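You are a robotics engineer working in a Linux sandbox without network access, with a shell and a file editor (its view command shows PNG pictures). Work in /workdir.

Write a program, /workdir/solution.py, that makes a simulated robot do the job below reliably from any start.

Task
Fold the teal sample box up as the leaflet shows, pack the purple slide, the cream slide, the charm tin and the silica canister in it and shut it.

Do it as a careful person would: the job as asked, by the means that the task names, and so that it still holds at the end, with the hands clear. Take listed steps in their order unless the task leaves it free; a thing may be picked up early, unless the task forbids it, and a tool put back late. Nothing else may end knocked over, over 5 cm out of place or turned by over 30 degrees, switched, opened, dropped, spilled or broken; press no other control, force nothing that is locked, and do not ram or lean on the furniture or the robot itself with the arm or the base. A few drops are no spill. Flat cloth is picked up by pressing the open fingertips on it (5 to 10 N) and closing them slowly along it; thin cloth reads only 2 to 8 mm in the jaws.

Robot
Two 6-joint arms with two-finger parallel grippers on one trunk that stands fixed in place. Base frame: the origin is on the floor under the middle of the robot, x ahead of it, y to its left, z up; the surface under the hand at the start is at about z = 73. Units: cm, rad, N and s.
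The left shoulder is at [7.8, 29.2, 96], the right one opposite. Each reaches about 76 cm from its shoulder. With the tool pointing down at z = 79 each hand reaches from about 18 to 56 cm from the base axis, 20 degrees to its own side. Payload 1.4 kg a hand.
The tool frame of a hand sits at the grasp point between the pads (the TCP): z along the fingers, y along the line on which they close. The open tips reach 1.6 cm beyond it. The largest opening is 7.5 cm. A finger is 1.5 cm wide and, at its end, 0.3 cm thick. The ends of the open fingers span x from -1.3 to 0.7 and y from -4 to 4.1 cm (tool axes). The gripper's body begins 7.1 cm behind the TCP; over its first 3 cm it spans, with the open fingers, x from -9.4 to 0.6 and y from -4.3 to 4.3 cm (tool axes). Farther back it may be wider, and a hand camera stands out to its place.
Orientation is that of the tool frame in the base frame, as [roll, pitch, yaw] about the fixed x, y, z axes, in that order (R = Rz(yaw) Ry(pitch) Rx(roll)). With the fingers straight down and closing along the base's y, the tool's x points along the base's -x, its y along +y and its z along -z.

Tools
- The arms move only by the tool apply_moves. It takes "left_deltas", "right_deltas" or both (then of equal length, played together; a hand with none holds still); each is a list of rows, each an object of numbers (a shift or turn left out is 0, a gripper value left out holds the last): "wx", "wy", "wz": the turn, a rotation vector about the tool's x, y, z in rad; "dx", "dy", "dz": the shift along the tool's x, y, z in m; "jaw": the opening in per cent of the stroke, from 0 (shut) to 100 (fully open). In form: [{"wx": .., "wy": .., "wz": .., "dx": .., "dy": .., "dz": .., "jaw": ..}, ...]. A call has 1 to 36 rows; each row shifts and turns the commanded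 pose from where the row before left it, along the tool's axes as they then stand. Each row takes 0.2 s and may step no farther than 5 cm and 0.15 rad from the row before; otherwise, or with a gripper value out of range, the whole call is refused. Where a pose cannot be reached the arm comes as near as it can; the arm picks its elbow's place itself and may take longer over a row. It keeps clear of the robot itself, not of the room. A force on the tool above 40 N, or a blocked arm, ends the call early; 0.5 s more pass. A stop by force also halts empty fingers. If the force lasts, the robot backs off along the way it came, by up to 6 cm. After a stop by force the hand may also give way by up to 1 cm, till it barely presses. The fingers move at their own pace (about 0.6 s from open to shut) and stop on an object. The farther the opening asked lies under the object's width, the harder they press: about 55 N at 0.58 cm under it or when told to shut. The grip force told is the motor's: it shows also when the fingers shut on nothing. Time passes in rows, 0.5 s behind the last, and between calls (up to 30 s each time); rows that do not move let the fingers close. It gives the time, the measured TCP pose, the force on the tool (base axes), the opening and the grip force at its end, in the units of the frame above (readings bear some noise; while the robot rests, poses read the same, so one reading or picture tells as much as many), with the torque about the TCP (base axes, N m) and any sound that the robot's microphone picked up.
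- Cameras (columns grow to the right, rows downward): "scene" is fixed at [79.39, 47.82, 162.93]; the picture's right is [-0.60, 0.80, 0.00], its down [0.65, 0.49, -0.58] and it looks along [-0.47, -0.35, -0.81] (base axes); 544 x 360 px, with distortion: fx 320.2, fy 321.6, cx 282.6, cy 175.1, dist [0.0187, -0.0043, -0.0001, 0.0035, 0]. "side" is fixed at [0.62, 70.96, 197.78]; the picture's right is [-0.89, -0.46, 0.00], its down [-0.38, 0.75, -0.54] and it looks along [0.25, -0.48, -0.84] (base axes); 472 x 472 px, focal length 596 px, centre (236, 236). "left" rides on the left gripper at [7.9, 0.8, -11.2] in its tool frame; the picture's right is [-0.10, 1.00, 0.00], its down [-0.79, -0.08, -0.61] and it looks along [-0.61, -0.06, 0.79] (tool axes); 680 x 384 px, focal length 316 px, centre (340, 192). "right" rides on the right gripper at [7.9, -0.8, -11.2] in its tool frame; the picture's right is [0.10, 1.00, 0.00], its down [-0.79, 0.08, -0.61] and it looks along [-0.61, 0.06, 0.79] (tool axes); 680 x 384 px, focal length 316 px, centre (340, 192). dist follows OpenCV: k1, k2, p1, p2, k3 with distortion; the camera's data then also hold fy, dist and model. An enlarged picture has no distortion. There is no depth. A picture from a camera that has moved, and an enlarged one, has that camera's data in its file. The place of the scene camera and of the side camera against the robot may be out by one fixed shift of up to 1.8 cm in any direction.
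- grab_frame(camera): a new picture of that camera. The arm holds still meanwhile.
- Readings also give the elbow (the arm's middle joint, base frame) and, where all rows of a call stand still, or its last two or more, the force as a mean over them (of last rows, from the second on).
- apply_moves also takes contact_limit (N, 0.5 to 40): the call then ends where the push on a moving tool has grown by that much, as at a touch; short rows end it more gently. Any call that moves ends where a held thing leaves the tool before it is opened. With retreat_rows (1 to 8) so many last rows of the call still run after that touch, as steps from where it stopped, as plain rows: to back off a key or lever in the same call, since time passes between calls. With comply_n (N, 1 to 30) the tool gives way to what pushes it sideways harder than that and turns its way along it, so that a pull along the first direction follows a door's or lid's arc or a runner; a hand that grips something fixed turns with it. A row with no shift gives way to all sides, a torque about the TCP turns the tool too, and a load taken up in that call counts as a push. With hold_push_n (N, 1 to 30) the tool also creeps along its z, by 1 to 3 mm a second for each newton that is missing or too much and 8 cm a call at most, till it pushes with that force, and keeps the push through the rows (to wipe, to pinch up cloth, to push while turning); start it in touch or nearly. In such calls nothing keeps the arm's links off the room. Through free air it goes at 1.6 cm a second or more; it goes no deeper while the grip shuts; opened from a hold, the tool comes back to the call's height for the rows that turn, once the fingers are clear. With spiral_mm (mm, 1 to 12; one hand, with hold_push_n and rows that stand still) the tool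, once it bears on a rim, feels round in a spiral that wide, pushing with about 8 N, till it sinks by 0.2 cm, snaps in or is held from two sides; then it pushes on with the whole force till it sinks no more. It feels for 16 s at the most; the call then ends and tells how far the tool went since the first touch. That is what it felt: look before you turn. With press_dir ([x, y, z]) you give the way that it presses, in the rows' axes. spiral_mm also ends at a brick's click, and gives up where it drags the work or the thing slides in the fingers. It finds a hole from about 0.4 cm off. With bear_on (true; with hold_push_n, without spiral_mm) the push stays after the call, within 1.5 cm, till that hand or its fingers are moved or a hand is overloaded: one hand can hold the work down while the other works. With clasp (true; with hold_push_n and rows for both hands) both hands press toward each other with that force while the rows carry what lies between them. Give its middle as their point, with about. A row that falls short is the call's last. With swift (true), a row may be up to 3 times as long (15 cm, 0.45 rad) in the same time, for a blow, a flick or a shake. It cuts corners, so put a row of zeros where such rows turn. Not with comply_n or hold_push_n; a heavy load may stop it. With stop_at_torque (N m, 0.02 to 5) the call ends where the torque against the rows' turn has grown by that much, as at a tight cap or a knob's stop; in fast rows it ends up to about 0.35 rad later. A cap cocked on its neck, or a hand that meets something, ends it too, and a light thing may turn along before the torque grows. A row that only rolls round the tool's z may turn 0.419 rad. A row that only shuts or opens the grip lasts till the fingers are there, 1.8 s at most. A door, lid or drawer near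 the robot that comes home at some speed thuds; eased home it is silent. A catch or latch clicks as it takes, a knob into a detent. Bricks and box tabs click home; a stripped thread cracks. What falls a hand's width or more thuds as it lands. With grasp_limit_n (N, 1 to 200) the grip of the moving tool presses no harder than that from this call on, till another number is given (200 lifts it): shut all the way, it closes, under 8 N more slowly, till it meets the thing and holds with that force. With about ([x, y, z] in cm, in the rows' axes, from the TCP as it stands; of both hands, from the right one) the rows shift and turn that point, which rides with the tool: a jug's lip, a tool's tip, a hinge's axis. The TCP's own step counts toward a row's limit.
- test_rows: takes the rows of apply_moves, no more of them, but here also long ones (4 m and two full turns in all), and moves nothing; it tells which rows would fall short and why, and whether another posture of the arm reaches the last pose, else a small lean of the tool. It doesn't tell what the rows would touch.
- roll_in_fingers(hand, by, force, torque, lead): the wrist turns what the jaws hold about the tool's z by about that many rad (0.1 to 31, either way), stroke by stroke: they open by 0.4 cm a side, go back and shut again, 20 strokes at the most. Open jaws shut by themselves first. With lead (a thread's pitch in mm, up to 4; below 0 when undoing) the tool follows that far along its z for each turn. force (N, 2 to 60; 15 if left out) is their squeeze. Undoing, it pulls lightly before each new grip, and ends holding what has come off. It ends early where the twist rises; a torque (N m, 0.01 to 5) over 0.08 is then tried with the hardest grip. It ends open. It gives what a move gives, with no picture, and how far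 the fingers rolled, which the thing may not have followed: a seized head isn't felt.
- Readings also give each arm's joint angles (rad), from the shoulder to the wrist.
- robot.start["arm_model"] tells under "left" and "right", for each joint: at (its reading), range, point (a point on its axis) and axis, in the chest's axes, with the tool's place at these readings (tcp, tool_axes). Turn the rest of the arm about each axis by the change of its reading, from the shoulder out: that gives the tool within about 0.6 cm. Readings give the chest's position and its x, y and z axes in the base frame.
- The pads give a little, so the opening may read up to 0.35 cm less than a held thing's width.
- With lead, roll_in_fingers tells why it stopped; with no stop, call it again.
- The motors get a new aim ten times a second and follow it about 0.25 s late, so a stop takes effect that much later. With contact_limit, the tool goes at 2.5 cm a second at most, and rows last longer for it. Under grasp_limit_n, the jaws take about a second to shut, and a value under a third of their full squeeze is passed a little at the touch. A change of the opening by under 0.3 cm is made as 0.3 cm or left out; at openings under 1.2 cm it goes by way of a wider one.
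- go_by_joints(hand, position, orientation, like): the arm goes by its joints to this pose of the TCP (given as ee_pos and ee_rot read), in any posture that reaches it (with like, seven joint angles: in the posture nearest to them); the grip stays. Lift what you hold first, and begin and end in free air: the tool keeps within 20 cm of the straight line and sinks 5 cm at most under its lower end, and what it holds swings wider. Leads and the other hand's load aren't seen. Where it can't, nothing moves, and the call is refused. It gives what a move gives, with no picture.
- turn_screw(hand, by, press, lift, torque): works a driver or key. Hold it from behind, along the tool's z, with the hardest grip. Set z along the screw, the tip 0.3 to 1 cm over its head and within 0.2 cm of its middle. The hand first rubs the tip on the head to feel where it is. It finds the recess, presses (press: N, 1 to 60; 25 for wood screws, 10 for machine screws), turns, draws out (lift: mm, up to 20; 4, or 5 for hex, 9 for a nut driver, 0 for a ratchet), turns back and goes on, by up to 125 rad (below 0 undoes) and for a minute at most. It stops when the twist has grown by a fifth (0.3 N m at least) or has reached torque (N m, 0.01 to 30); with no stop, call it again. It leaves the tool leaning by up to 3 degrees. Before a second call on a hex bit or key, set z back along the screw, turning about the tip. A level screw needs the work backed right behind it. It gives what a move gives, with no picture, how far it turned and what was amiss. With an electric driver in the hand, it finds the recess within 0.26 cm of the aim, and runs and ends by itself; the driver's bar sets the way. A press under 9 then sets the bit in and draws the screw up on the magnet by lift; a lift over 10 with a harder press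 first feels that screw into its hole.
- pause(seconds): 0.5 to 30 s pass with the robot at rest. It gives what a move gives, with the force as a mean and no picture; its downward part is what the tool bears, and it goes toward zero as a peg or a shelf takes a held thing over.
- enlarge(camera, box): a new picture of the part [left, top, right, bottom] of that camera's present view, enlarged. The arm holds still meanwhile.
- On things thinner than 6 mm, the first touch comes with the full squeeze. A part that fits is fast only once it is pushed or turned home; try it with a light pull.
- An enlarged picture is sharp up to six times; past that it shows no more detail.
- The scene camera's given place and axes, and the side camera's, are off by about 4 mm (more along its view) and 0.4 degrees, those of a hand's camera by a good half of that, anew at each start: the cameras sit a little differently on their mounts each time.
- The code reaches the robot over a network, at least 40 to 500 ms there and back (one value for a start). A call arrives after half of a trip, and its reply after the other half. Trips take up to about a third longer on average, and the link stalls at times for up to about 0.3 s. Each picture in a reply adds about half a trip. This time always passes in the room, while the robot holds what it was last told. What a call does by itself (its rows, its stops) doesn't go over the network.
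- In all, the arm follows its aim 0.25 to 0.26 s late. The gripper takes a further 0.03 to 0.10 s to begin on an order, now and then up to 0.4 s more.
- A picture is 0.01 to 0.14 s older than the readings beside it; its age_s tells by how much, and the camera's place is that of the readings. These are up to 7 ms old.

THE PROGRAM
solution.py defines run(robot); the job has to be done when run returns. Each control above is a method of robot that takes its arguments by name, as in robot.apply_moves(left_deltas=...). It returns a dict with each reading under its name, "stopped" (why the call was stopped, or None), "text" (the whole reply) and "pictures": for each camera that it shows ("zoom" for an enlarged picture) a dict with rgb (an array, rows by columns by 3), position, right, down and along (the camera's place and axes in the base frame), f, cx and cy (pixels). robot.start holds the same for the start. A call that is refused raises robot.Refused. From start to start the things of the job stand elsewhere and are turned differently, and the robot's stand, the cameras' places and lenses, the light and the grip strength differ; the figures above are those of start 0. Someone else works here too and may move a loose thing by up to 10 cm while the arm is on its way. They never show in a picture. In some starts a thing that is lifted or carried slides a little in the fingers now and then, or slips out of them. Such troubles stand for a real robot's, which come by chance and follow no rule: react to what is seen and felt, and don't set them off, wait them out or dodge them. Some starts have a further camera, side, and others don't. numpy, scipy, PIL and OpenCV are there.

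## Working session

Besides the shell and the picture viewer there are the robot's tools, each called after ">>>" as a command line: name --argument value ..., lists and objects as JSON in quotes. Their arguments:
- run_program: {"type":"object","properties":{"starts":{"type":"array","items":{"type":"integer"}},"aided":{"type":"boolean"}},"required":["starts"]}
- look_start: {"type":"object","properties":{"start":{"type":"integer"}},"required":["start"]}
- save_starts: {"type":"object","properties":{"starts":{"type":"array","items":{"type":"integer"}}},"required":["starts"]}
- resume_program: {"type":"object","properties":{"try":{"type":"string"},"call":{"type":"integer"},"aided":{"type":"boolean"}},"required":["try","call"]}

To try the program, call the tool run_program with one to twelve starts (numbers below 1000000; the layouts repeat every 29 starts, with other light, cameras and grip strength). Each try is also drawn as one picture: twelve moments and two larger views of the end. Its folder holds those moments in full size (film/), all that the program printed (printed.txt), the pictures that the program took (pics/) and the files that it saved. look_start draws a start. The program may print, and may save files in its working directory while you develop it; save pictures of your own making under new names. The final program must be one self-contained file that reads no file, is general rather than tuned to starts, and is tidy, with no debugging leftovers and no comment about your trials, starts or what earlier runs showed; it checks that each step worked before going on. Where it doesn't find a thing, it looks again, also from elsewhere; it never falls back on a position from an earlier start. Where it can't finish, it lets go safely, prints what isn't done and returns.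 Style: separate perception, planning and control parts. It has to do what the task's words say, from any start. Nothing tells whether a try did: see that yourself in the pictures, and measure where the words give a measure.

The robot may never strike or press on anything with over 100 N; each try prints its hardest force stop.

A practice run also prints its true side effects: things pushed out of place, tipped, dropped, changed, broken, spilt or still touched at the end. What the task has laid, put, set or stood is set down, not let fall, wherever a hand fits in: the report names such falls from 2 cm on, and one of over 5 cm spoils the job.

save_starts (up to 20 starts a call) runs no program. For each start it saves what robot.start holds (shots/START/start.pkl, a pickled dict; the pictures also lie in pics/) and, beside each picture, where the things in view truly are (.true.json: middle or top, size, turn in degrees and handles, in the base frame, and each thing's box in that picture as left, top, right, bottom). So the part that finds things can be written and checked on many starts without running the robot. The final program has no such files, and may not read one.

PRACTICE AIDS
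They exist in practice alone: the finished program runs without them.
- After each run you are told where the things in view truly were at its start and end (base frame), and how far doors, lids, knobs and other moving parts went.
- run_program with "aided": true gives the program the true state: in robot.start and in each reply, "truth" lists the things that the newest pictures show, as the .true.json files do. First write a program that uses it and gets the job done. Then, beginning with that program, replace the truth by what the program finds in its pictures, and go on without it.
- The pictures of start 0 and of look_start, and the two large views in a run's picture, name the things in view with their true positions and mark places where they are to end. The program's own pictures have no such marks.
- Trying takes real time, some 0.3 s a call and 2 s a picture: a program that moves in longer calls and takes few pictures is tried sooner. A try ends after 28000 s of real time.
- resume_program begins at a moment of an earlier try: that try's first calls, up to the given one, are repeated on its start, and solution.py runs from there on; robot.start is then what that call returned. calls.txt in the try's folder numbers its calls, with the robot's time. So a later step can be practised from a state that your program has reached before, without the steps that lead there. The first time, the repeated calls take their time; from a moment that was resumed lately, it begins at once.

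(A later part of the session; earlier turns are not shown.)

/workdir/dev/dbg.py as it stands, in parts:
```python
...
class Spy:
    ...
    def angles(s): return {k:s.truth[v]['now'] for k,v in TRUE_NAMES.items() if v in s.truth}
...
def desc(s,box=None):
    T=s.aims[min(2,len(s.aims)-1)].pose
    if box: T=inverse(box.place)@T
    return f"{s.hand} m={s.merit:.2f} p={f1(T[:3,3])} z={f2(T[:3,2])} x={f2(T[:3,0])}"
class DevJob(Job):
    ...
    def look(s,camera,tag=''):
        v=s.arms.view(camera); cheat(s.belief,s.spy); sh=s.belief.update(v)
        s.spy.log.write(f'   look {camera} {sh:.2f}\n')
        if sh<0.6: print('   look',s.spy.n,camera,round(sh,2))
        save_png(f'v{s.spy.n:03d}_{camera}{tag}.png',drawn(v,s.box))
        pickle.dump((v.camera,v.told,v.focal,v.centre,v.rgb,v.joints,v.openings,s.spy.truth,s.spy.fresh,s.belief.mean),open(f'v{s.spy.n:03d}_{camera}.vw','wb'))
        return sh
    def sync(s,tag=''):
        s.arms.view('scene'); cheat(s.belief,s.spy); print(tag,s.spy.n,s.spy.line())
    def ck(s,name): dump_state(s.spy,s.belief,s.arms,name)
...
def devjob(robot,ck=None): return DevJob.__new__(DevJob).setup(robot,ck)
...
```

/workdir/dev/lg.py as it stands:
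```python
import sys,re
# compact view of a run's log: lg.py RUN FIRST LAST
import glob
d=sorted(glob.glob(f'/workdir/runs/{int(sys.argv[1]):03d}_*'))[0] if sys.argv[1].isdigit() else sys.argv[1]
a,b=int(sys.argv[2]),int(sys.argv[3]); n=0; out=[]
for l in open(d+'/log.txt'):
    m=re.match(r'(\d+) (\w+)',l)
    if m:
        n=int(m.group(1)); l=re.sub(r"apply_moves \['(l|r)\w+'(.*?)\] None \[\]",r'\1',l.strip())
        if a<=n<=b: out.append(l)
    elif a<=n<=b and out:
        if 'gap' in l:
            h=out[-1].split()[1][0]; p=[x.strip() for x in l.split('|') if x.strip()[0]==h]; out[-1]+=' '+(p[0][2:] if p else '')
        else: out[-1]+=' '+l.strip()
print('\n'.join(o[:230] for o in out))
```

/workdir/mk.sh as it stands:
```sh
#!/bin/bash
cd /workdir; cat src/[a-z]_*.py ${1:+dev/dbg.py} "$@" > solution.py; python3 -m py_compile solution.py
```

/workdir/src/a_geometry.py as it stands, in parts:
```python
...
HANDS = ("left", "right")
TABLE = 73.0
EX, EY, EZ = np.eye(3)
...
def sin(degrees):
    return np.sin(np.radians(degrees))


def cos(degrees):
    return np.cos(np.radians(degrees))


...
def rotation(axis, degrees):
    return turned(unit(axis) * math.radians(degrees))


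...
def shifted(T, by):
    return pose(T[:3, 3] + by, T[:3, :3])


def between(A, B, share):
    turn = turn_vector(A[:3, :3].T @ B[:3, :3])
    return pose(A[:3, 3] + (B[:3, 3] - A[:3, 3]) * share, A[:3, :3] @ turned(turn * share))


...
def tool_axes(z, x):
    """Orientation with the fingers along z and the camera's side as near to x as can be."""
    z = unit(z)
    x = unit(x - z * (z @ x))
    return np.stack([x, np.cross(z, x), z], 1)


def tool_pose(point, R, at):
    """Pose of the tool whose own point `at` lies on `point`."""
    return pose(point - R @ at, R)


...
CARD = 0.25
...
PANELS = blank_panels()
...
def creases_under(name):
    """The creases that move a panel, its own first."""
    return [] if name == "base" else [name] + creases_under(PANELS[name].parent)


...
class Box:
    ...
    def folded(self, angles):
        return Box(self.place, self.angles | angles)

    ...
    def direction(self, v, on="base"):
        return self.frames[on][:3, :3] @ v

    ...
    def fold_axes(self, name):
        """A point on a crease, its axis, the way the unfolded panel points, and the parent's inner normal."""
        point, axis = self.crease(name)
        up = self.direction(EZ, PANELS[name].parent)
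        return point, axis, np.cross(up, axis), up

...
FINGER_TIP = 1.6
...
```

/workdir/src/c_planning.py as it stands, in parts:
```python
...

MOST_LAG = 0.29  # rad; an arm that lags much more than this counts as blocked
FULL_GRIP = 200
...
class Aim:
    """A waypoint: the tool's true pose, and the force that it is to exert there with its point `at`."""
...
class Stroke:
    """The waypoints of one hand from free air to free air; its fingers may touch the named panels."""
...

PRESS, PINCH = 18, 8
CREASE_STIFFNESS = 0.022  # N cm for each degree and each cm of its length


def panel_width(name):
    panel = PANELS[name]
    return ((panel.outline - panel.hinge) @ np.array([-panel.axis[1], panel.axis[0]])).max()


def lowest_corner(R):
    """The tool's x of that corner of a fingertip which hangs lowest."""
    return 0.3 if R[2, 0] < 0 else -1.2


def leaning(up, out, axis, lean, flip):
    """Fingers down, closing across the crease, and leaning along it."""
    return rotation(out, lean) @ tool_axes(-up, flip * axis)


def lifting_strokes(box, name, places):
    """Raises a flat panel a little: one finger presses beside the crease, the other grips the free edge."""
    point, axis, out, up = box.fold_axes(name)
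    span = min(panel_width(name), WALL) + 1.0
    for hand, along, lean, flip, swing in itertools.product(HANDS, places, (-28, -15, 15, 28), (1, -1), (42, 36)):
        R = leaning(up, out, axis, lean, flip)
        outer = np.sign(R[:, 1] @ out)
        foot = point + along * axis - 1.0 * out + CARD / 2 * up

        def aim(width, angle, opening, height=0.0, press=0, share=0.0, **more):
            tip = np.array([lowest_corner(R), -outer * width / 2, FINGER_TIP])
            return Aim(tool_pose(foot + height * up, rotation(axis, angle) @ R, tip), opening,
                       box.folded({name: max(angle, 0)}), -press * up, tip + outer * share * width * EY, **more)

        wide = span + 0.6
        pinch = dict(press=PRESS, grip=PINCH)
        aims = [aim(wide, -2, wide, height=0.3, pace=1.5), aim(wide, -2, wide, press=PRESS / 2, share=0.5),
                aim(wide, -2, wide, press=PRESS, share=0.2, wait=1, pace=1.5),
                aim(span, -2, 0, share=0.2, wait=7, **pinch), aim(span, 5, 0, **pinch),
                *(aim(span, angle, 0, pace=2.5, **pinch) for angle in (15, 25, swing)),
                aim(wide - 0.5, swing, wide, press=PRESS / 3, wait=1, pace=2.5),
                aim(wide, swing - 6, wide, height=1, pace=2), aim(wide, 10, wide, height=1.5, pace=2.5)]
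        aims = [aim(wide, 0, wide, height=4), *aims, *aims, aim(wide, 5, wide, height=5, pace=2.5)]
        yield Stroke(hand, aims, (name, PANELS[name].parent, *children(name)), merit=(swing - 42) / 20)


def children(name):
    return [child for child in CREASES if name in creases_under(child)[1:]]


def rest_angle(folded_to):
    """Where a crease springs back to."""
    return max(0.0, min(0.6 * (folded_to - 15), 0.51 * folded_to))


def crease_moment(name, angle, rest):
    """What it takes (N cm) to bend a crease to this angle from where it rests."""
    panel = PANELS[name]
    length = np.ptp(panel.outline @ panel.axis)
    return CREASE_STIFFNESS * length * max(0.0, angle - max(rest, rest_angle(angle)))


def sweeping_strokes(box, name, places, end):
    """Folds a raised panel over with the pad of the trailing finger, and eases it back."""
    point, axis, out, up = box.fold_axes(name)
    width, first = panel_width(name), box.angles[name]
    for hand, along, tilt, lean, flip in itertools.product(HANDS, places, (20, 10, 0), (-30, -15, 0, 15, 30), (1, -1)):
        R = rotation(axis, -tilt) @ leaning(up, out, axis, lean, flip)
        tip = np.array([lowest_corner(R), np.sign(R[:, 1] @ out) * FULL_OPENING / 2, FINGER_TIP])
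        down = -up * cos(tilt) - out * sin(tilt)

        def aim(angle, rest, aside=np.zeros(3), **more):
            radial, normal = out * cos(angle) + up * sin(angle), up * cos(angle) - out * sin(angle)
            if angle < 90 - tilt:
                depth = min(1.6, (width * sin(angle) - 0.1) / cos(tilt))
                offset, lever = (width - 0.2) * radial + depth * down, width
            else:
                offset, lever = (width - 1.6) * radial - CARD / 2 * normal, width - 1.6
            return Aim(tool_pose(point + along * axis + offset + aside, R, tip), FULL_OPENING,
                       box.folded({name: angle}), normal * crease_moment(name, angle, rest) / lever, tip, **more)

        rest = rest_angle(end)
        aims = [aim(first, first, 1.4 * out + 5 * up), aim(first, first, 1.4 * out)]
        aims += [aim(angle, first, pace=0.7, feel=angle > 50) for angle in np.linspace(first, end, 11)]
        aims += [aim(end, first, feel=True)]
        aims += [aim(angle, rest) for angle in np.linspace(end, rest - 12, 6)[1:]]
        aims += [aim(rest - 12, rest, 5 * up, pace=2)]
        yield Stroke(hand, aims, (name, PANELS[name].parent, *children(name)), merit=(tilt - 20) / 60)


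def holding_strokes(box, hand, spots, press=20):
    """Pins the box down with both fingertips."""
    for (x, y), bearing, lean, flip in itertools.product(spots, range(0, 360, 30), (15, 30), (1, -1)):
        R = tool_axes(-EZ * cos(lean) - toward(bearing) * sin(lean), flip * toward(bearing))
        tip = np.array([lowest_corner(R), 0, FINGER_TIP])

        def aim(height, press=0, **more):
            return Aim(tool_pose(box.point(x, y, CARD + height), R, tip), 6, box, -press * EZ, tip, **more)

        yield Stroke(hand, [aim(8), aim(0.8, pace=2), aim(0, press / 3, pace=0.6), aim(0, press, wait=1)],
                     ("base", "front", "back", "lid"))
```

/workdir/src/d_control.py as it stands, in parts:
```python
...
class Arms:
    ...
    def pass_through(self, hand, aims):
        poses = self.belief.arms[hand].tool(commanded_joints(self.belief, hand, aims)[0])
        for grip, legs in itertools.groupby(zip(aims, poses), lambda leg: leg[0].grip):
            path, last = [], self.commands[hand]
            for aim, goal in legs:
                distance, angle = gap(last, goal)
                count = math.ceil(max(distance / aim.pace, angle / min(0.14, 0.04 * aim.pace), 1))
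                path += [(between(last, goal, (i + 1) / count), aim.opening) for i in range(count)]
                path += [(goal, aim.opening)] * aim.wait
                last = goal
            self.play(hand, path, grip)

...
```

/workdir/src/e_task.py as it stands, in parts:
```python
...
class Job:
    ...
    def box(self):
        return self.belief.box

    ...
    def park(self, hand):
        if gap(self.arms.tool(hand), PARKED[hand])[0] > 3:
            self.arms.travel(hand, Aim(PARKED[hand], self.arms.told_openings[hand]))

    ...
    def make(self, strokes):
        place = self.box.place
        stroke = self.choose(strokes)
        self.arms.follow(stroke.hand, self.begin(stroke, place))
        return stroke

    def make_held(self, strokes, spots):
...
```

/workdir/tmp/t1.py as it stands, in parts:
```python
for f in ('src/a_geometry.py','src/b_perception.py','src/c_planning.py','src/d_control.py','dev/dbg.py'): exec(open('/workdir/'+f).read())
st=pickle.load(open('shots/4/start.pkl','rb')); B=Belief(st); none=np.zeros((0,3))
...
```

```bash
cd /workdir && python3 - <<'E'
s=open('src/c_planning.py').read()
s=s.replace("PRESS, PINCH = 18, 8","PRESS, PINCH = 18, 5.5").replace("MOST_LAG = 0.29","MOST_LAG = 0.35")
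s=s.replace("(1, -1), (42, 36))","(1, -1), (36, 31))").replace("merit=(swing - 42) / 20","merit=(swing - 36) / 20").replace("pace=2.5, **pinch","pace=1.5, **pinch")
s=s.replace("feel=angle > 50)","feel=angle > max(50, first + 10))")
s=s.replace("def sweeping_strokes(box, name, places, end):","def sweeping_strokes(box, name, places, end, stay=0):").replace("aims += [aim(end, first, feel=True)]","aims += [aim(end, first, feel=True, wait=round(stay * 5))]")
s=s.replace("CREASE_STIFFNESS = 0.022","CREASE_STIFFNESS = 0.018")
open('src/c_planning.py','w').write(s)
E
cat > dev/y1.py <<'E'
SPOTS=[(x,y) for x in(-4,0,4) for y in(-11,-5,5,11)]
def run(robot):
    j=devjob(robot,'/workdir/runs/023_start4/ck_side+.pkl'); n='side-'
    st=j.make(lifting_strokes(j.box,n,(-5,0,5))); j.park(st.hand); j.sync()
    j.make_held(sweeping_strokes(j.box,n,(-5,0,5),137,10),SPOTS); j.sync()
    j.make_held(sweeping_strokes(j.box,'side+',(-5,0,5),137,60),SPOTS); j.sync(); j.ck('sides')
    n='wing-'
    st=j.make(lifting_strokes(j.box,n,(0,))); j.sync()
    j.make_held(sweeping_strokes(j.box,n,(0,),175),[(x,y) for x in(-4,0,4) for y in(11,18,24)]); j.sync()
    robot.pause(seconds=30); j.sync()
E
./mk.sh dev/y1.py
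```

```text
(no output)
```

>>> resume_program --try "023_start4" --call 38 --aided true

```text
start 4: the program crashed; ended at 328 s after 66 calls; force stops 0; side effects: none; picture: runs/029_start4/film.png
truly, at the start (base frame, cm): teal sample box middle [41.2, 5.8, 73.1], turned -179.0 degrees; purple slide middle [29.1, 44.7, 75.2], turned -108.0 degrees; teal sample box inside top [41.2, 5.6, 73.3], turned -179.0 degrees; cream slide middle [52.5, 45.4, 75.2], turned 34.0 degrees; charm tin middle [26.9, -25.5, 74.1], turned 13.0 degrees; silica canister middle [43.0, -36.8, 74.5], turned 57.0 degrees; teal sample box inner wall middle [41.0, 22.9, 73.1], turned to -0.0 degrees (shut 90.0, open 0.0); teal sample box right front ear middle [27.5, 15.8, 73.1], turned to -0.0 degrees (shut 90.0, open 0.0); teal sample box wall top middle [41.0, 19.7, 73.1], turned to -0.0 degrees (shut 90.0, open 0.0); teal sample box front wall middle [41.1, 16.4, 73.1], turned to -0.0 degrees (shut 90.0, open 0.0); teal sample box right side middle [27.6, 5.6, 73.1], turned to 0.0 degrees (shut 90.0, open 0.0); teal sample box right back ear middle [27.8, -4.7, 73.1], turned to 0.0 degrees (shut 90.0, open 0.0); teal sample box right lid wing middle [29.1, -15.5, 73.1], turned to 0.0 degrees (shut 90.0, open 0.0); teal sample box left front ear middle [54.7, 16.2, 73.1], turned to -0.0 degrees (shut 90.0, open 0.0); teal sample box back wall middle [41.4, -4.8, 73.1], turned to -0.0 degrees (shut 90.0, open 0.0); teal sample box lid middle [41.5, -14.9, 73.1], turned to -0.0 degrees (shut 90.0, open 0.0)
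truly, at the end (base frame, cm): teal sample box middle [41.0, 5.7, 73.2], turned -179.0 degrees; purple slide middle [29.1, 44.7, 75.2], turned -108.0 degrees; teal sample box inside top [41.0, 5.5, 73.3], turned -179.0 degrees; cream slide middle [52.5, 45.4, 75.2], turned 34.0 degrees; charm tin middle [26.9, -25.5, 74.1], turned 13.0 degrees; silica canister middle [43.0, -36.8, 74.5], turned 57.0 degrees; teal sample box left lid wing middle [53.7, -15.1, 73.7], turned to 14.9 degrees (shut 90.0, open 0.0); teal sample box left back ear middle [52.4, -4.4, 76.0], turned to -0.4 degrees (shut 90.0, open 0.0); teal sample box lid middle [41.4, -15.0, 73.1], turned to 0.0 degrees (shut 90.0, open 0.0); teal sample box lid flap middle [41.6, -24.7, 73.2], turned to 0.2 degrees (shut 90.0, open 0.0); teal sample box back wall middle [41.2, -5.0, 73.2], turned to -0.1 degrees (shut 90.0, open 0.0); teal sample box left side middle [52.2, 5.9, 76.1], turned to 79.1 degrees (shut 90.0, open 0.0); teal sample box right lid wing middle [28.9, -15.6, 73.2], turned to 0.1 degrees (shut 90.0, open 0.0); teal sample box right back ear middle [30.0, -4.8, 76.1], turned to -1.1 degrees (shut 90.0, open 0.0); teal sample box inner wall middle [40.6, 22.8, 73.2], turned to -0.0 degrees (shut 90.0, open 0.0); teal sample box right front ear middle [29.6, 15.7, 76.1], turned to -1.1 degrees (shut 90.0, open 0.0)
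truly, parts that move: teal sample box inner wall turns from 90 (shut) to 0 (open) degrees: -0 at the start, -0 to -0 on the way, -0 at the end; teal sample box right front ear turns from 90 (shut) to 0 (open) degrees: -0 at the start, -2.8 to -0 on the way, -1.1 at the end; teal sample box wall top turns from 90 (shut) to 0 (open) degrees: -0 at the start, -0 to -0 on the way, -0 at the end; teal sample box front wall turns from 90 (shut) to 0 (open) degrees: -0 at the start, -0 to 0.1 on the way, 0 at the end; teal sample box right side turns from 90 (shut) to 0 (open) degrees: 0 at the start, 0 to 136.6 on the way, 81.2 at the end; teal sample box right back ear turns from 90 (shut) to 0 (open) degrees: 0 at the start, -2.9 to 0 on the way, -1.1 at the end; teal sample box right lid wing turns from 90 (shut) to 0 (open) degrees: 0 at the start, 0 to 0.1 on the way, 0.1 at the end; teal sample box left front ear turns from 90 (shut) to 0 (open) degrees: -0 at the start, -0.4 to -0 on the way, -0.4 at the end
 48 [41.0 5.7 -178.0] s+=71 s-=17? fe+=-1 be+=-1
   look 54 left 0.49
 68 [41.0 5.7 -178.0] s+=71 s-=79 fe+=-1 be+=-1
 97 [41.0 5.7 -178.0] s+=81 s-=79 fe+=-1 be+=-1
CK sides call 97
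   call 104 stopped in row 19 (right hand): the arm was blocked; the commanded pose is now the measured one []
Traceback (most recent call last):
  File "solution.py", line 1186, in run
    st=j.make(lifting_strokes(j.box,n,(0,))); j.sync()
  File "solution.py", line 1066, in make
    self.arms.follow(stroke.hand, self.begin(stroke, place))
    ~~~~~~~~~~~~~~~~^^^^^^^^^^^^^^^^^^^^^^^^^^^^^^^^^^^^^^^^
  File "solution.py", line 930, in follow
    self.pass_through(hand, batch)
    ~~~~~~~~~~~~~~~~~^^^^^^^^^^^^^
  File "solution.py", line 942, in pass_through
    self.play(hand, path, grip)
    ~~~~~~~~~^^^^^^^^^^^^^^^^^^
  File "solution.py", line 958, in play
    raise Stopped(self.reading["stopped"] or "out of reach")
<run_path>.Stopped: stopped in row 19 (right hand): the arm was blocked; the commanded pose is now the measured one
```

```bash
cd /workdir && python3 dev/lg.py 29 38 200 | sed -E 's/ ?[fb]e[+-]=-[0-9]\??//g; s/\[4[01]\.[0-9] 5\.[0-9] -1[78][0-9]\.0\]//' | grep -v "gap 0.[0-6] .d F[^l]*$"
```

```text
39 test []
40 l  s+=72 gap 0.5 0d F[-2.2 0.5 1.0] w7.5 look left 0.75
42 l  s+=72 gap 8.0 9d F[-8.4 2.0 17.7] w7.46
43 l  s+=71 s-=4 gap 9.4 16d F[-4.0 0.8 14.9] w3.33
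44 l  s+=71 s-=4 gap 8.0 10d F[-5.0 0.3 17.3] w7.46
45 l  s+=71 s-=43 gap 10.8 18d F[1.4 -0.1 13.7] w6.24
49 test []
50 r  s+=71 s-=17 gap 0.2 0d F[0.4 0.1 0.9] w6.0 look right 1.00
52 r  s+=71 s-=17 gap 7.7 10d F[-1.1 -1.4 20.6] w5.97
53 l  s+=71 s-=17 gap 0.4 1d F[2.0 0.0 0.6] w7.5 look left 0.49
55 l  s+=71 s-=45 gap 1.3 3d F[10.6 -0.5 -3.5] w7.5 feel push 1.4 lag 0.64 give 0.43
56 l  s+=71 s-=60 gap 1.7 4d F[6.2 -0.4 -1.6] w7.5 feel push 2.6 lag 0.34 give 0.53
57 l  s+=71 s-=75 gap 2.1 5d F[6.6 -0.1 0.6] w7.5 feel push 3.3 lag 0.09 give 0.65
58 l  s+=71 s-=92 gap 2.5 6d F[-3.5 0.0 1.6] w7.5 feel push 4.3 lag -0.49 give 0.78
59 l  s+=71 s-=108 gap 2.4 5d F[4.5 -0.2 0.9] w7.5 feel push 4.2 lag -0.79 give 0.88
60 l  s+=71 s-=123 gap 2.0 5d F[3.0 0.1 1.4] w7.5 feel push 3.9 lag -1.10 give 0.93
61 l  s+=71 s-=134 gap 1.8 4d F[6.9 -1.1 1.0] w7.5 feel push 3.4 lag -1.01 give 0.93
62 l  s+=71 s-=134 gap 2.2 5d F[7.7 0.3 2.7] w7.5 feel push 3.0 lag -0.17 give 0.90
63 l  s+=71 s-=134 gap 2.0 4d F[2.9 0.3 2.5] w7.5
64 l  s+=71 s-=134 gap 2.0 4d F[2.7 0.4 2.5] w7.5 feel push 2.9 lag -0.23 give 0.90
70 test []
71 r  s+=71 s-=79 gap 0.3 0d F[-2.5 -0.6 0.9] w6.0 look right 0.97
73 r  s+=71 s-=79 gap 7.3 10d F[-1.7 -0.6 19.3] w5.98
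74 l  s+=71 s-=79 gap 0.2 1d F[0.4 0.6 1.3] w7.5 look left 0.82
76 l  s+=79 s-=79 gap 0.9 1d F[-0.5 0.0 -2.2] w7.5 feel push 0.8 lag 0.22 give 0.86
77 l  s+=88 s-=79 gap 1.2 2d F[-0.6 1.2 -3.1] w7.5 feel push 1.4 lag 0.11 give 0.79
78 l  s+=97 s-=79 gap 1.4 2d F[-2.0 -0.2 0.5] w7.5 feel push 1.9 lag -0.04 give 0.71
79 l  s+=106 s-=79 gap 1.4 3d F[-3.7 1.4 0.4] w7.5 feel push 2.3 lag -0.19 give 0.62
80 l  s+=110 s-=79 gap 1.5 3d F[-1.3 -0.1 1.5] w7.5 feel push 2.4 lag -0.04 give 0.53
81 l  s+=117 s-=79 gap 1.5 3d F[-3.6 0.4 0.6] w7.5 feel push 2.8 lag -0.05 give 0.44
82 l  s+=124 s-=79 gap 1.3 2d F[-3.9 0.5 2.4] w7.5 feel push 3.1 lag -0.10 give 0.35
83 l  s+=131 s-=79 gap 1.1 2d F[-2.0 -2.1 3.5] w7.5 feel push 3.3 lag -0.10 give 0.28
84 l  s+=136 s-=79 gap 1.0 2d F[-2.9 0.1 4.4] w7.5 feel push 3.5 lag 0.03 give 0.22
85 l  s+=136 s-=79 gap 1.0 2d F[-3.6 1.2 3.8] w7.5
86 l  s+=136 s-=79 gap 1.0 2d F[-3.4 1.1 3.8] w7.5
87 l  s+=136 s-=79 gap 0.9 2d F[-3.4 1.2 3.7] w7.5
88 l  s+=136 s-=79 gap 0.9 2d F[-3.1 1.1 3.8] w7.5
89 l  s+=136 s-=79 gap 0.9 2d F[-3.2 0.9 3.6] w7.5
90 l  s+=136 s-=79 gap 1.0 2d F[-3.1 1.1 3.7] w7.5
91 l  s+=136 s-=79 gap 1.0 2d F[-3.0 1.1 3.8] w7.5
92 l  s+=136 s-=79 gap 0.9 2d F[-3.0 1.1 3.7] w7.5
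93 l  s+=137 s-=79 gap 0.9 2d F[-3.0 0.9 3.6] w7.5 feel push 3.6 lag -0.02 give 0.22
98 test []
99 r  s+=81? s-=79 gap 0.5 1d F[2.1 0.7 0.6] w6.59 look right 0.94
101 r  s+=81? s-=79 gap 6.8 6d F[1.0 0.6 18.5] w6.59
102 r  s+=81? s-=79 w-=2 gap 9.3 16d F[-1.3 -0.4 13.7] w2.58
103 r  s+=81? s-=79 w-=2 gap 6.8 6d F[-1.0 0.4 18.7] w6.58
104 apply_moves ['right_deltas', 'grasp_limit_n'] stopped in row 19 (right hand): the arm was blocked; the commanded pose is now the measured one []  s+=81? s-=79 w-=15 
```

```bash
cd /workdir
python3 - <<'E'
s=open('src/c_planning.py').read()
s=s.replace("MOST_LAG = 0.35","MOST_LAG = 0.3").replace("PRESS, PINCH = 18, 5.5\n","")
a=s.index("def lifting_strokes"); b=s.index("def children")
s=s[:a]+'''def lifting_strokes(box, name, places):
    """Raises a flat panel a little: one finger presses beside the crease, the other grips the free edge.

    The first pinch has only the card's thickness to hold on to; the second gets under the raised edge.
    """
    point, axis, out, up = box.fold_axes(name)
    span = panel_width(name) + 1.0
    wide = span + 0.6
    for hand, along, lean, flip, swing in itertools.product(HANDS, places, (-28, -15, 15, 28), (1, -1), (35, 30)):
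        R = leaning(up, out, axis, lean, flip)
        outer = np.sign(R[:, 1] @ out)
        foot = point + along * axis - 1.0 * out + CARD / 2 * up

        def aim(width, angle, opening, height=0.0, press=0, share=0.0, **more):
            tip = np.array([lowest_corner(R), -outer * width / 2, FINGER_TIP])
            return Aim(tool_pose(foot + height * up, rotation(axis, angle) @ R, tip), opening,
                       box.folded({name: max(angle, 0)}), -press * up, tip + outer * share * width * EY, **more)

        def pinch(press, grip, angle, wait):
            held = dict(press=press, grip=grip)
            return [aim(wide, -2, wide, height=0.3, pace=1.5), aim(wide, -2, wide, press=press / 2, share=0.5),
                    aim(wide, -2, wide, press=press, share=0.2, wait=1, pace=1.5),
                    aim(span, -2, 0, share=0.2, wait=7, **held), aim(span, 5, 0, **held),
                    aim(span, angle / 2, 0, **held), aim(span, angle, 0, wait=wait, **held),
                    aim(wide - 0.5, angle, wide, press=press / 3, wait=1, pace=2.5),
                    aim(wide, angle - 4, wide, height=1, pace=2), aim(wide, 10, wide, height=1.5, pace=2.5)]

        aims = [aim(wide, 0, wide, height=4), *pinch(19, 8, 22, 8), *pinch(14, 5, swing, 20),
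                aim(wide, 5, wide, height=5, pace=2.5)]
        yield Stroke(hand, aims, touched_with(name), merit=(swing - 35) / 20 - abs(lean) / 200)


def touched_with(name):
    return (*creases_under(name), "base", *children(name))


'''+s[b:]
s=s.replace("yield Stroke(hand, aims, (name, PANELS[name].parent, *children(name)), merit=(tilt","yield Stroke(hand, aims, touched_with(name), merit=(tilt")
s=s.replace('''def panel_width(name):
    panel = PANELS[name]
    return ((panel.outline - panel.hinge) @ np.array([-panel.axis[1], panel.axis[0]])).max()
''','''def panel_width(name):
    """How far the free edge lies from the crease, across the panel's middle."""
    panel = PANELS[name]
    reaches = (panel.outline - panel.hinge) @ np.array([-panel.axis[1], panel.axis[0]])
    return reaches[0 if name == "inner" else reaches.argmax()]
''')
s=s.replace('''def rest_angle(folded_to):
    """Where a crease springs back to."""
    return max(0.0, min(0.6 * (folded_to - 15), 0.51 * folded_to))
''','''def rest_angle(folded_to, seconds=0):
    """Where a crease springs back to after it was held at an angle."""
    return max(0.0, 0.6 * (folded_to - 15 * math.exp(-seconds / 5)))
''')
s=s.replace("rest = rest_angle(end)\n","rest = rest_angle(end, stay)\n")
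s=s.replace('''def holding_strokes''','''def finger_thickness(back):
    return 0.3 + 0.32 * back


def ear_strokes(box, name, end, stay):
    """One finger carries an ear round its crease, while the other backs the side wall from outside."""
    side = PANELS[name].parent
    point, axis, out, up = box.fold_axes(name)
    rise = axis * np.sign(axis[2])
    top, radius, depth, first = point + 2.7 * rise, 3.7, 2.0, box.angles[name]
    for hand, tilt, lean, flip in itertools.product(HANDS, (-10, 0, 10), (-30, -15, 0, 15, 30), (1, -1)):
        R = rotation(up, lean) @ rotation(out, tilt) @ tool_axes(-rise, flip * out)
        inner = np.sign(R[:, 1] @ up)
        back = depth / cos(lean)
        edge = 0.7 if flip < 0 else -1.3 - 0.93 * back

        def aim(angle, rest, aside=np.zeros(3), **more):
            radial, normal = out * cos(angle) + up * sin(angle), up * cos(angle) - out * sin(angle)
            opening = radius * sin(max(angle, 90)) + 0.5
            corner = opening / 2 + finger_thickness(back) * np.clip((100 - angle) / 20, 0, 1)
            at = np.array([edge, inner * corner, FINGER_TIP - back])
            force = normal * crease_moment(name, angle, rest) / radius
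            return Aim(tool_pose(top + radius * radial - CARD / 2 * normal + aside, R, at), opening,
                       box.folded({name: angle}), force - up * min(0, force @ up), at, **more)

        rest = rest_angle(end, stay)
        aims = [aim(first - 18, first, 5 * rise), aim(first - 18, first)]
        aims += [aim(angle, first, pace=0.7) for angle in np.linspace(first, end, 10)]
        aims += [aim(end, first, wait=round(stay * 5))]
        aims += [aim(angle, rest) for angle in np.linspace(end, rest - 15, 5)[1:]]
        aims += [aim(rest - 15, rest, 5 * rise, pace=2)]
        yield Stroke(hand, aims, (name, side), merit=-abs(tilt) / 50 - abs(lean) / 150 - (flip > 0) / 10)


FRONT = ("front", "top", "inner")


def rolling_strokes(box, places):
    """Raises the front wall, rolls the inner wall over the ears and pinches both till the tabs are home."""
    point, axis, out, up = box.fold_axes("front")
    first = np.array([box.angles[name] for name in FRONT])
    free_edge = -14.225 - panel_width("inner")
    for hand, along, lean, flip in itertools.product(HANDS, places, (-15, 0, 15), (1, -1)):
        upright = leaning(up, out, axis, lean, flip)
        inner = -np.sign(upright[:, 1] @ out)

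        def aim(angles, tilt, opening, inset, push=0.0, aside=np.zeros(3), **more):
            """The leading fingertip lies on the inner wall, so far in from its free edge."""
            shape = box.folded(dict(zip(FRONT, angles)))
            R = rotation(axis, -tilt) @ upright
            slope = sum(angles)
            at = np.array([lowest_corner(R), inner * (opening / 2 + 0.3 * (slope < 180 - tilt)), FINGER_TIP])
            if slope < 108 - tilt:
                down = -up * cos(tilt - 18) - out * sin(tilt - 18)
                edge = shape.point(-along, free_edge + 0.2, 0, "inner")
                target = edge + down * min(inset, (edge[2] - TABLE - 0.3) / cos(tilt - 18))
            else:
                target = shape.point(-along, free_edge + inset, 0, "inner")
            return Aim(tool_pose(target + aside, R, at), opening, shape, push * shape.direction(EZ, "inner"), at, **more)

        def straddle(bend, front, **more):
            """The trailing fingertip backs the front wall."""
            shape = box.folded(dict(zip(FRONT, (front, bend, bend))))
            lead = shape.point(-along, free_edge + 2.0, 0, "inner")
            tilt = 35 * min(1, (90 - bend) / 40)
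            across = out * cos(tilt) - up * sin(tilt)
            wall = shape.direction(-EZ, "front")
            opening = ((shape.point(0, -10, 0, "front") - lead) @ wall) / (across @ wall)
            R = rotation(axis, -tilt) @ upright
            at = np.array([lowest_corner(R), inner * opening / 2, FINGER_TIP])
            return Aim(tool_pose(lead, R, at), opening, shape, -3 * out, at, **more)

        middle = np.array([58, 32, 32])
        aims = [aim(first, 40, 0, 2, aside=1.5 * out + 5 * up), aim(first, 40, 0, 2, aside=1.5 * out)]
        aims += [aim(first + (middle - first) * share, 40, 0, 2, 2 * share) for share in np.linspace(0, 1, 7)]
        aims += [aim((62, 38, 38), 38, 6.5, 2, 2.2), aim((72, 43, 43), 36, 6.5, 2, 2.4),
                 aim((82, 46, 46), 35, 6.5, 2, 2.6)]
        aims += [straddle(bend, 91, pace=0.6) for bend in (50, 58, 66, 74, 82, 88)]
        last = straddle(90, 91)
        aims += [replace(last, opening=0, grip=25, wait=8)]
        aims += [replace(last, opening=2.5, push=np.zeros(3), wait=3)]
        aims += [replace(last, pose=shifted(last.pose, 7 * up), opening=2.5, push=np.zeros(3), pace=2)]
        yield Stroke(hand, aims, (*FRONT, "base"), merit=-abs(lean) / 100 - abs(along) / 30)


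def holding_strokes''')
open('src/c_planning.py','w').write(s)
s=open('src/d_control.py').read()
s=s.replace('''                path += [(between(last, goal, (i + 1) / count), aim.opening) for i in range(count)]
''','''                path += [(between(last, goal, (i + 1) / count), aim.opening) for i in range(count)]
''')
open('src/d_control.py','w').write(s)
E
cat > dev/y1.py <<'E'
SPOTS=[(x,y) for x in(-4,0,4) for y in(-11,-5,5,11)]
def run(robot):
    j=devjob(robot,'/workdir/runs/029_start4/ck_sides.pkl')
    for n in('front ear+','front ear-','back ear+','back ear-'):
        st,ho=j.make_held(ear_strokes(j.box,n,142,6),SPOTS); print(desc(st,j.box),'|',desc(ho,j.box)); j.look(ho.hand); j.sync()
    j.ck('ears')
    st=j.make(lifting_strokes(j.box,'inner',(-2,0,2))); j.look(st.hand); j.sync(); j.ck('inner')
E
./mk.sh dev/y1.py
```

```text
(no output)
```

>>> resume_program --try "029_start4" --call 97 --aided true

```text
start 4: the program crashed; ended at 451 s after 45 calls; force stops 0; side effects: none; picture: runs/030_start4/film.png
truly, at the start (base frame, cm): teal sample box middle [41.2, 5.8, 73.1], turned -179.0 degrees; purple slide middle [29.1, 44.7, 75.2], turned -108.0 degrees; teal sample box inside top [41.2, 5.6, 73.3], turned -179.0 degrees; cream slide middle [52.5, 45.4, 75.2], turned 34.0 degrees; charm tin middle [26.9, -25.5, 74.1], turned 13.0 degrees; silica canister middle [43.0, -36.8, 74.5], turned 57.0 degrees; teal sample box inner wall middle [41.0, 22.9, 73.1], turned to -0.0 degrees (shut 90.0, open 0.0); teal sample box right front ear middle [27.5, 15.8, 73.1], turned to -0.0 degrees (shut 90.0, open 0.0); teal sample box wall top middle [41.0, 19.7, 73.1], turned to -0.0 degrees (shut 90.0, open 0.0); teal sample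 box front wall middle [41.1, 16.4, 73.1], turned to -0.0 degrees (shut 90.0, open 0.0); teal sample box right side middle [27.6, 5.6, 73.1], turned to 0.0 degrees (shut 90.0, open 0.0); teal sample box right back ear middle [27.8, -4.7, 73.1], turned to 0.0 degrees (shut 90.0, open 0.0); teal sample box right lid wing middle [29.1, -15.5, 73.1], turned to 0.0 degrees (shut 90.0, open 0.0); teal sample box left front ear middle [54.7, 16.2, 73.1], turned to -0.0 degrees (shut 90.0, open 0.0); teal sample box back wall middle [41.4, -4.8, 73.1], turned to -0.0 degrees (shut 90.0, open 0.0); teal sample box lid middle [41.5, -14.9, 73.1], turned to -0.0 degrees (shut 90.0, open 0.0)
truly, at the end (base frame, cm): teal sample box middle [41.1, 5.7, 73.1], turned -178.0 degrees; purple slide middle [29.1, 44.7, 75.2], turned -108.0 degrees; teal sample box inside top [41.1, 5.5, 73.3], turned -178.0 degrees; cream slide middle [52.5, 45.4, 75.2], turned 34.0 degrees; charm tin middle [26.9, -25.5, 74.1], turned 13.0 degrees; silica canister middle [43.0, -36.8, 74.5], turned 57.0 degrees; teal sample box inner wall middle [40.6, 22.8, 73.2], turned to -0.0 degrees (shut 90.0, open 0.0); teal sample box lid flap middle [42.0, -24.7, 73.1], turned to 0.0 degrees (shut 90.0, open 0.0); teal sample box right front ear middle [31.8, 14.8, 76.4], turned to 45.4 degrees (shut 90.0, open 0.0); teal sample box wall top middle [40.7, 19.6, 73.2], turned to -0.0 degrees (shut 90.0, open 0.0); teal sample box right lid wing middle [29.3, -15.7, 73.2], turned to 0.1 degrees (shut 90.0, open 0.0); teal sample box front wall middle [40.8, 16.3, 73.2], turned to 0.0 degrees (shut 90.0, open 0.0); teal sample box lid middle [41.7, -15.0, 73.1], turned to -0.0 degrees (shut 90.0, open 0.0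); teal sample box left front ear middle [51.9, 16.3, 76.1], turned to 1.3 degrees (shut 90.0, open 0.0); teal sample box right side middle [30.0, 5.4, 76.1], turned to 81.7 degrees (shut 90.0, open 0.0); teal sample box right back ear middle [32.9, -3.1, 76.5], turned to 65.6 degrees (shut 90.0, open 0.0)
truly, parts that move: teal sample box inner wall turns from 90 (shut) to 0 (open) degrees: -0 at the start, -0 to -0 on the way, -0 at the end; teal sample box right front ear turns from 90 (shut) to 0 (open) degrees: -0 at the start, -2.8 to 81.5 on the way, 45.4 at the end; teal sample box wall top turns from 90 (shut) to 0 (open) degrees: -0 at the start, -0 to -0 on the way, -0 at the end; teal sample box front wall turns from 90 (shut) to 0 (open) degrees: -0 at the start, -0 to 0.1 on the way, 0 at the end; teal sample box right side turns from 90 (shut) to 0 (open) degrees: 0 at the start, 0 to 136.6 on the way, 81.7 at the end; teal sample box right back ear turns from 90 (shut) to 0 (open) degrees: 0 at the start, -2.9 to 112.4 on the way, 65.6 at the end; teal sample box right lid wing turns from 90 (shut) to 0 (open) degrees: 0 at the start, 0 to 0.1 on the way, 0.1 at the end; teal sample box left front ear turns from 90 (shut) to 0 (open) degrees: -0 at the start, -0.4 to 1.4 on the way, 1.3 at the end
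left m=-0.15 p=[14.6 -14.2 4.9] z=[-0.15 0.00 -0.99] x=[-0.00 -1.00 0.00] | right m=-0.02 p=[0.1 -5.2 2.2] z=[0.23 -0.44 -0.87] x=[0.40 -0.77 0.50]
 111 [41.1 5.7 -178.0] s+=81 s-=79 fe+=45 be+=-1
left m=-0.33 p=[-14.9 -11.7 5.0] z=[0.01 0.25 -0.97] x=[-0.05 0.97 0.25] | right m=0.00 p=[-4.2 5.1 2.2] z=[-0.42 0.27 -0.87] x=[-0.73 0.46 0.50]
 125 [41.1 5.7 -178.0] s+=81 s-=79 fe+=45 fe-=1 be+=-1
right m=-0.10 p=[14.6 14.2 4.9] z=[-0.15 -0.00 -0.99] x=[-0.00 1.00 0.00] | left m=0.00 p=[0.0 -4.8 2.2] z=[0.02 0.50 -0.87] x=[0.03 0.87 0.50]
 140 [41.1 5.7 -178.0] s+=82 s-=79 fe+=45 fe-=1 be+=66
Traceback (most recent call last):
  File "solution.py", line 1279, in run
    st,ho=j.make_held(ear_strokes(j.box,n,142,6),SPOTS); print(desc(st,j.box),'|',desc(ho,j.box)); j.look(ho.hand); j.sync()
          ~~~~~~~~~~~^^^^^^^^^^^^^^^^^^^^^^^^^^^^^^^^^^
  File "solution.py", line 1167, in make_held
    stroke, hold = self.choose_held(strokes, spots)
                   ~~~~~~~~~~~~~~~~^^^^^^^^^^^^^^^^
  File "solution.py", line 1150, in choose_held
    raise Unfinished("no way to reach with both hands")
<run_path>.Unfinished: no way to reach with both hands
```

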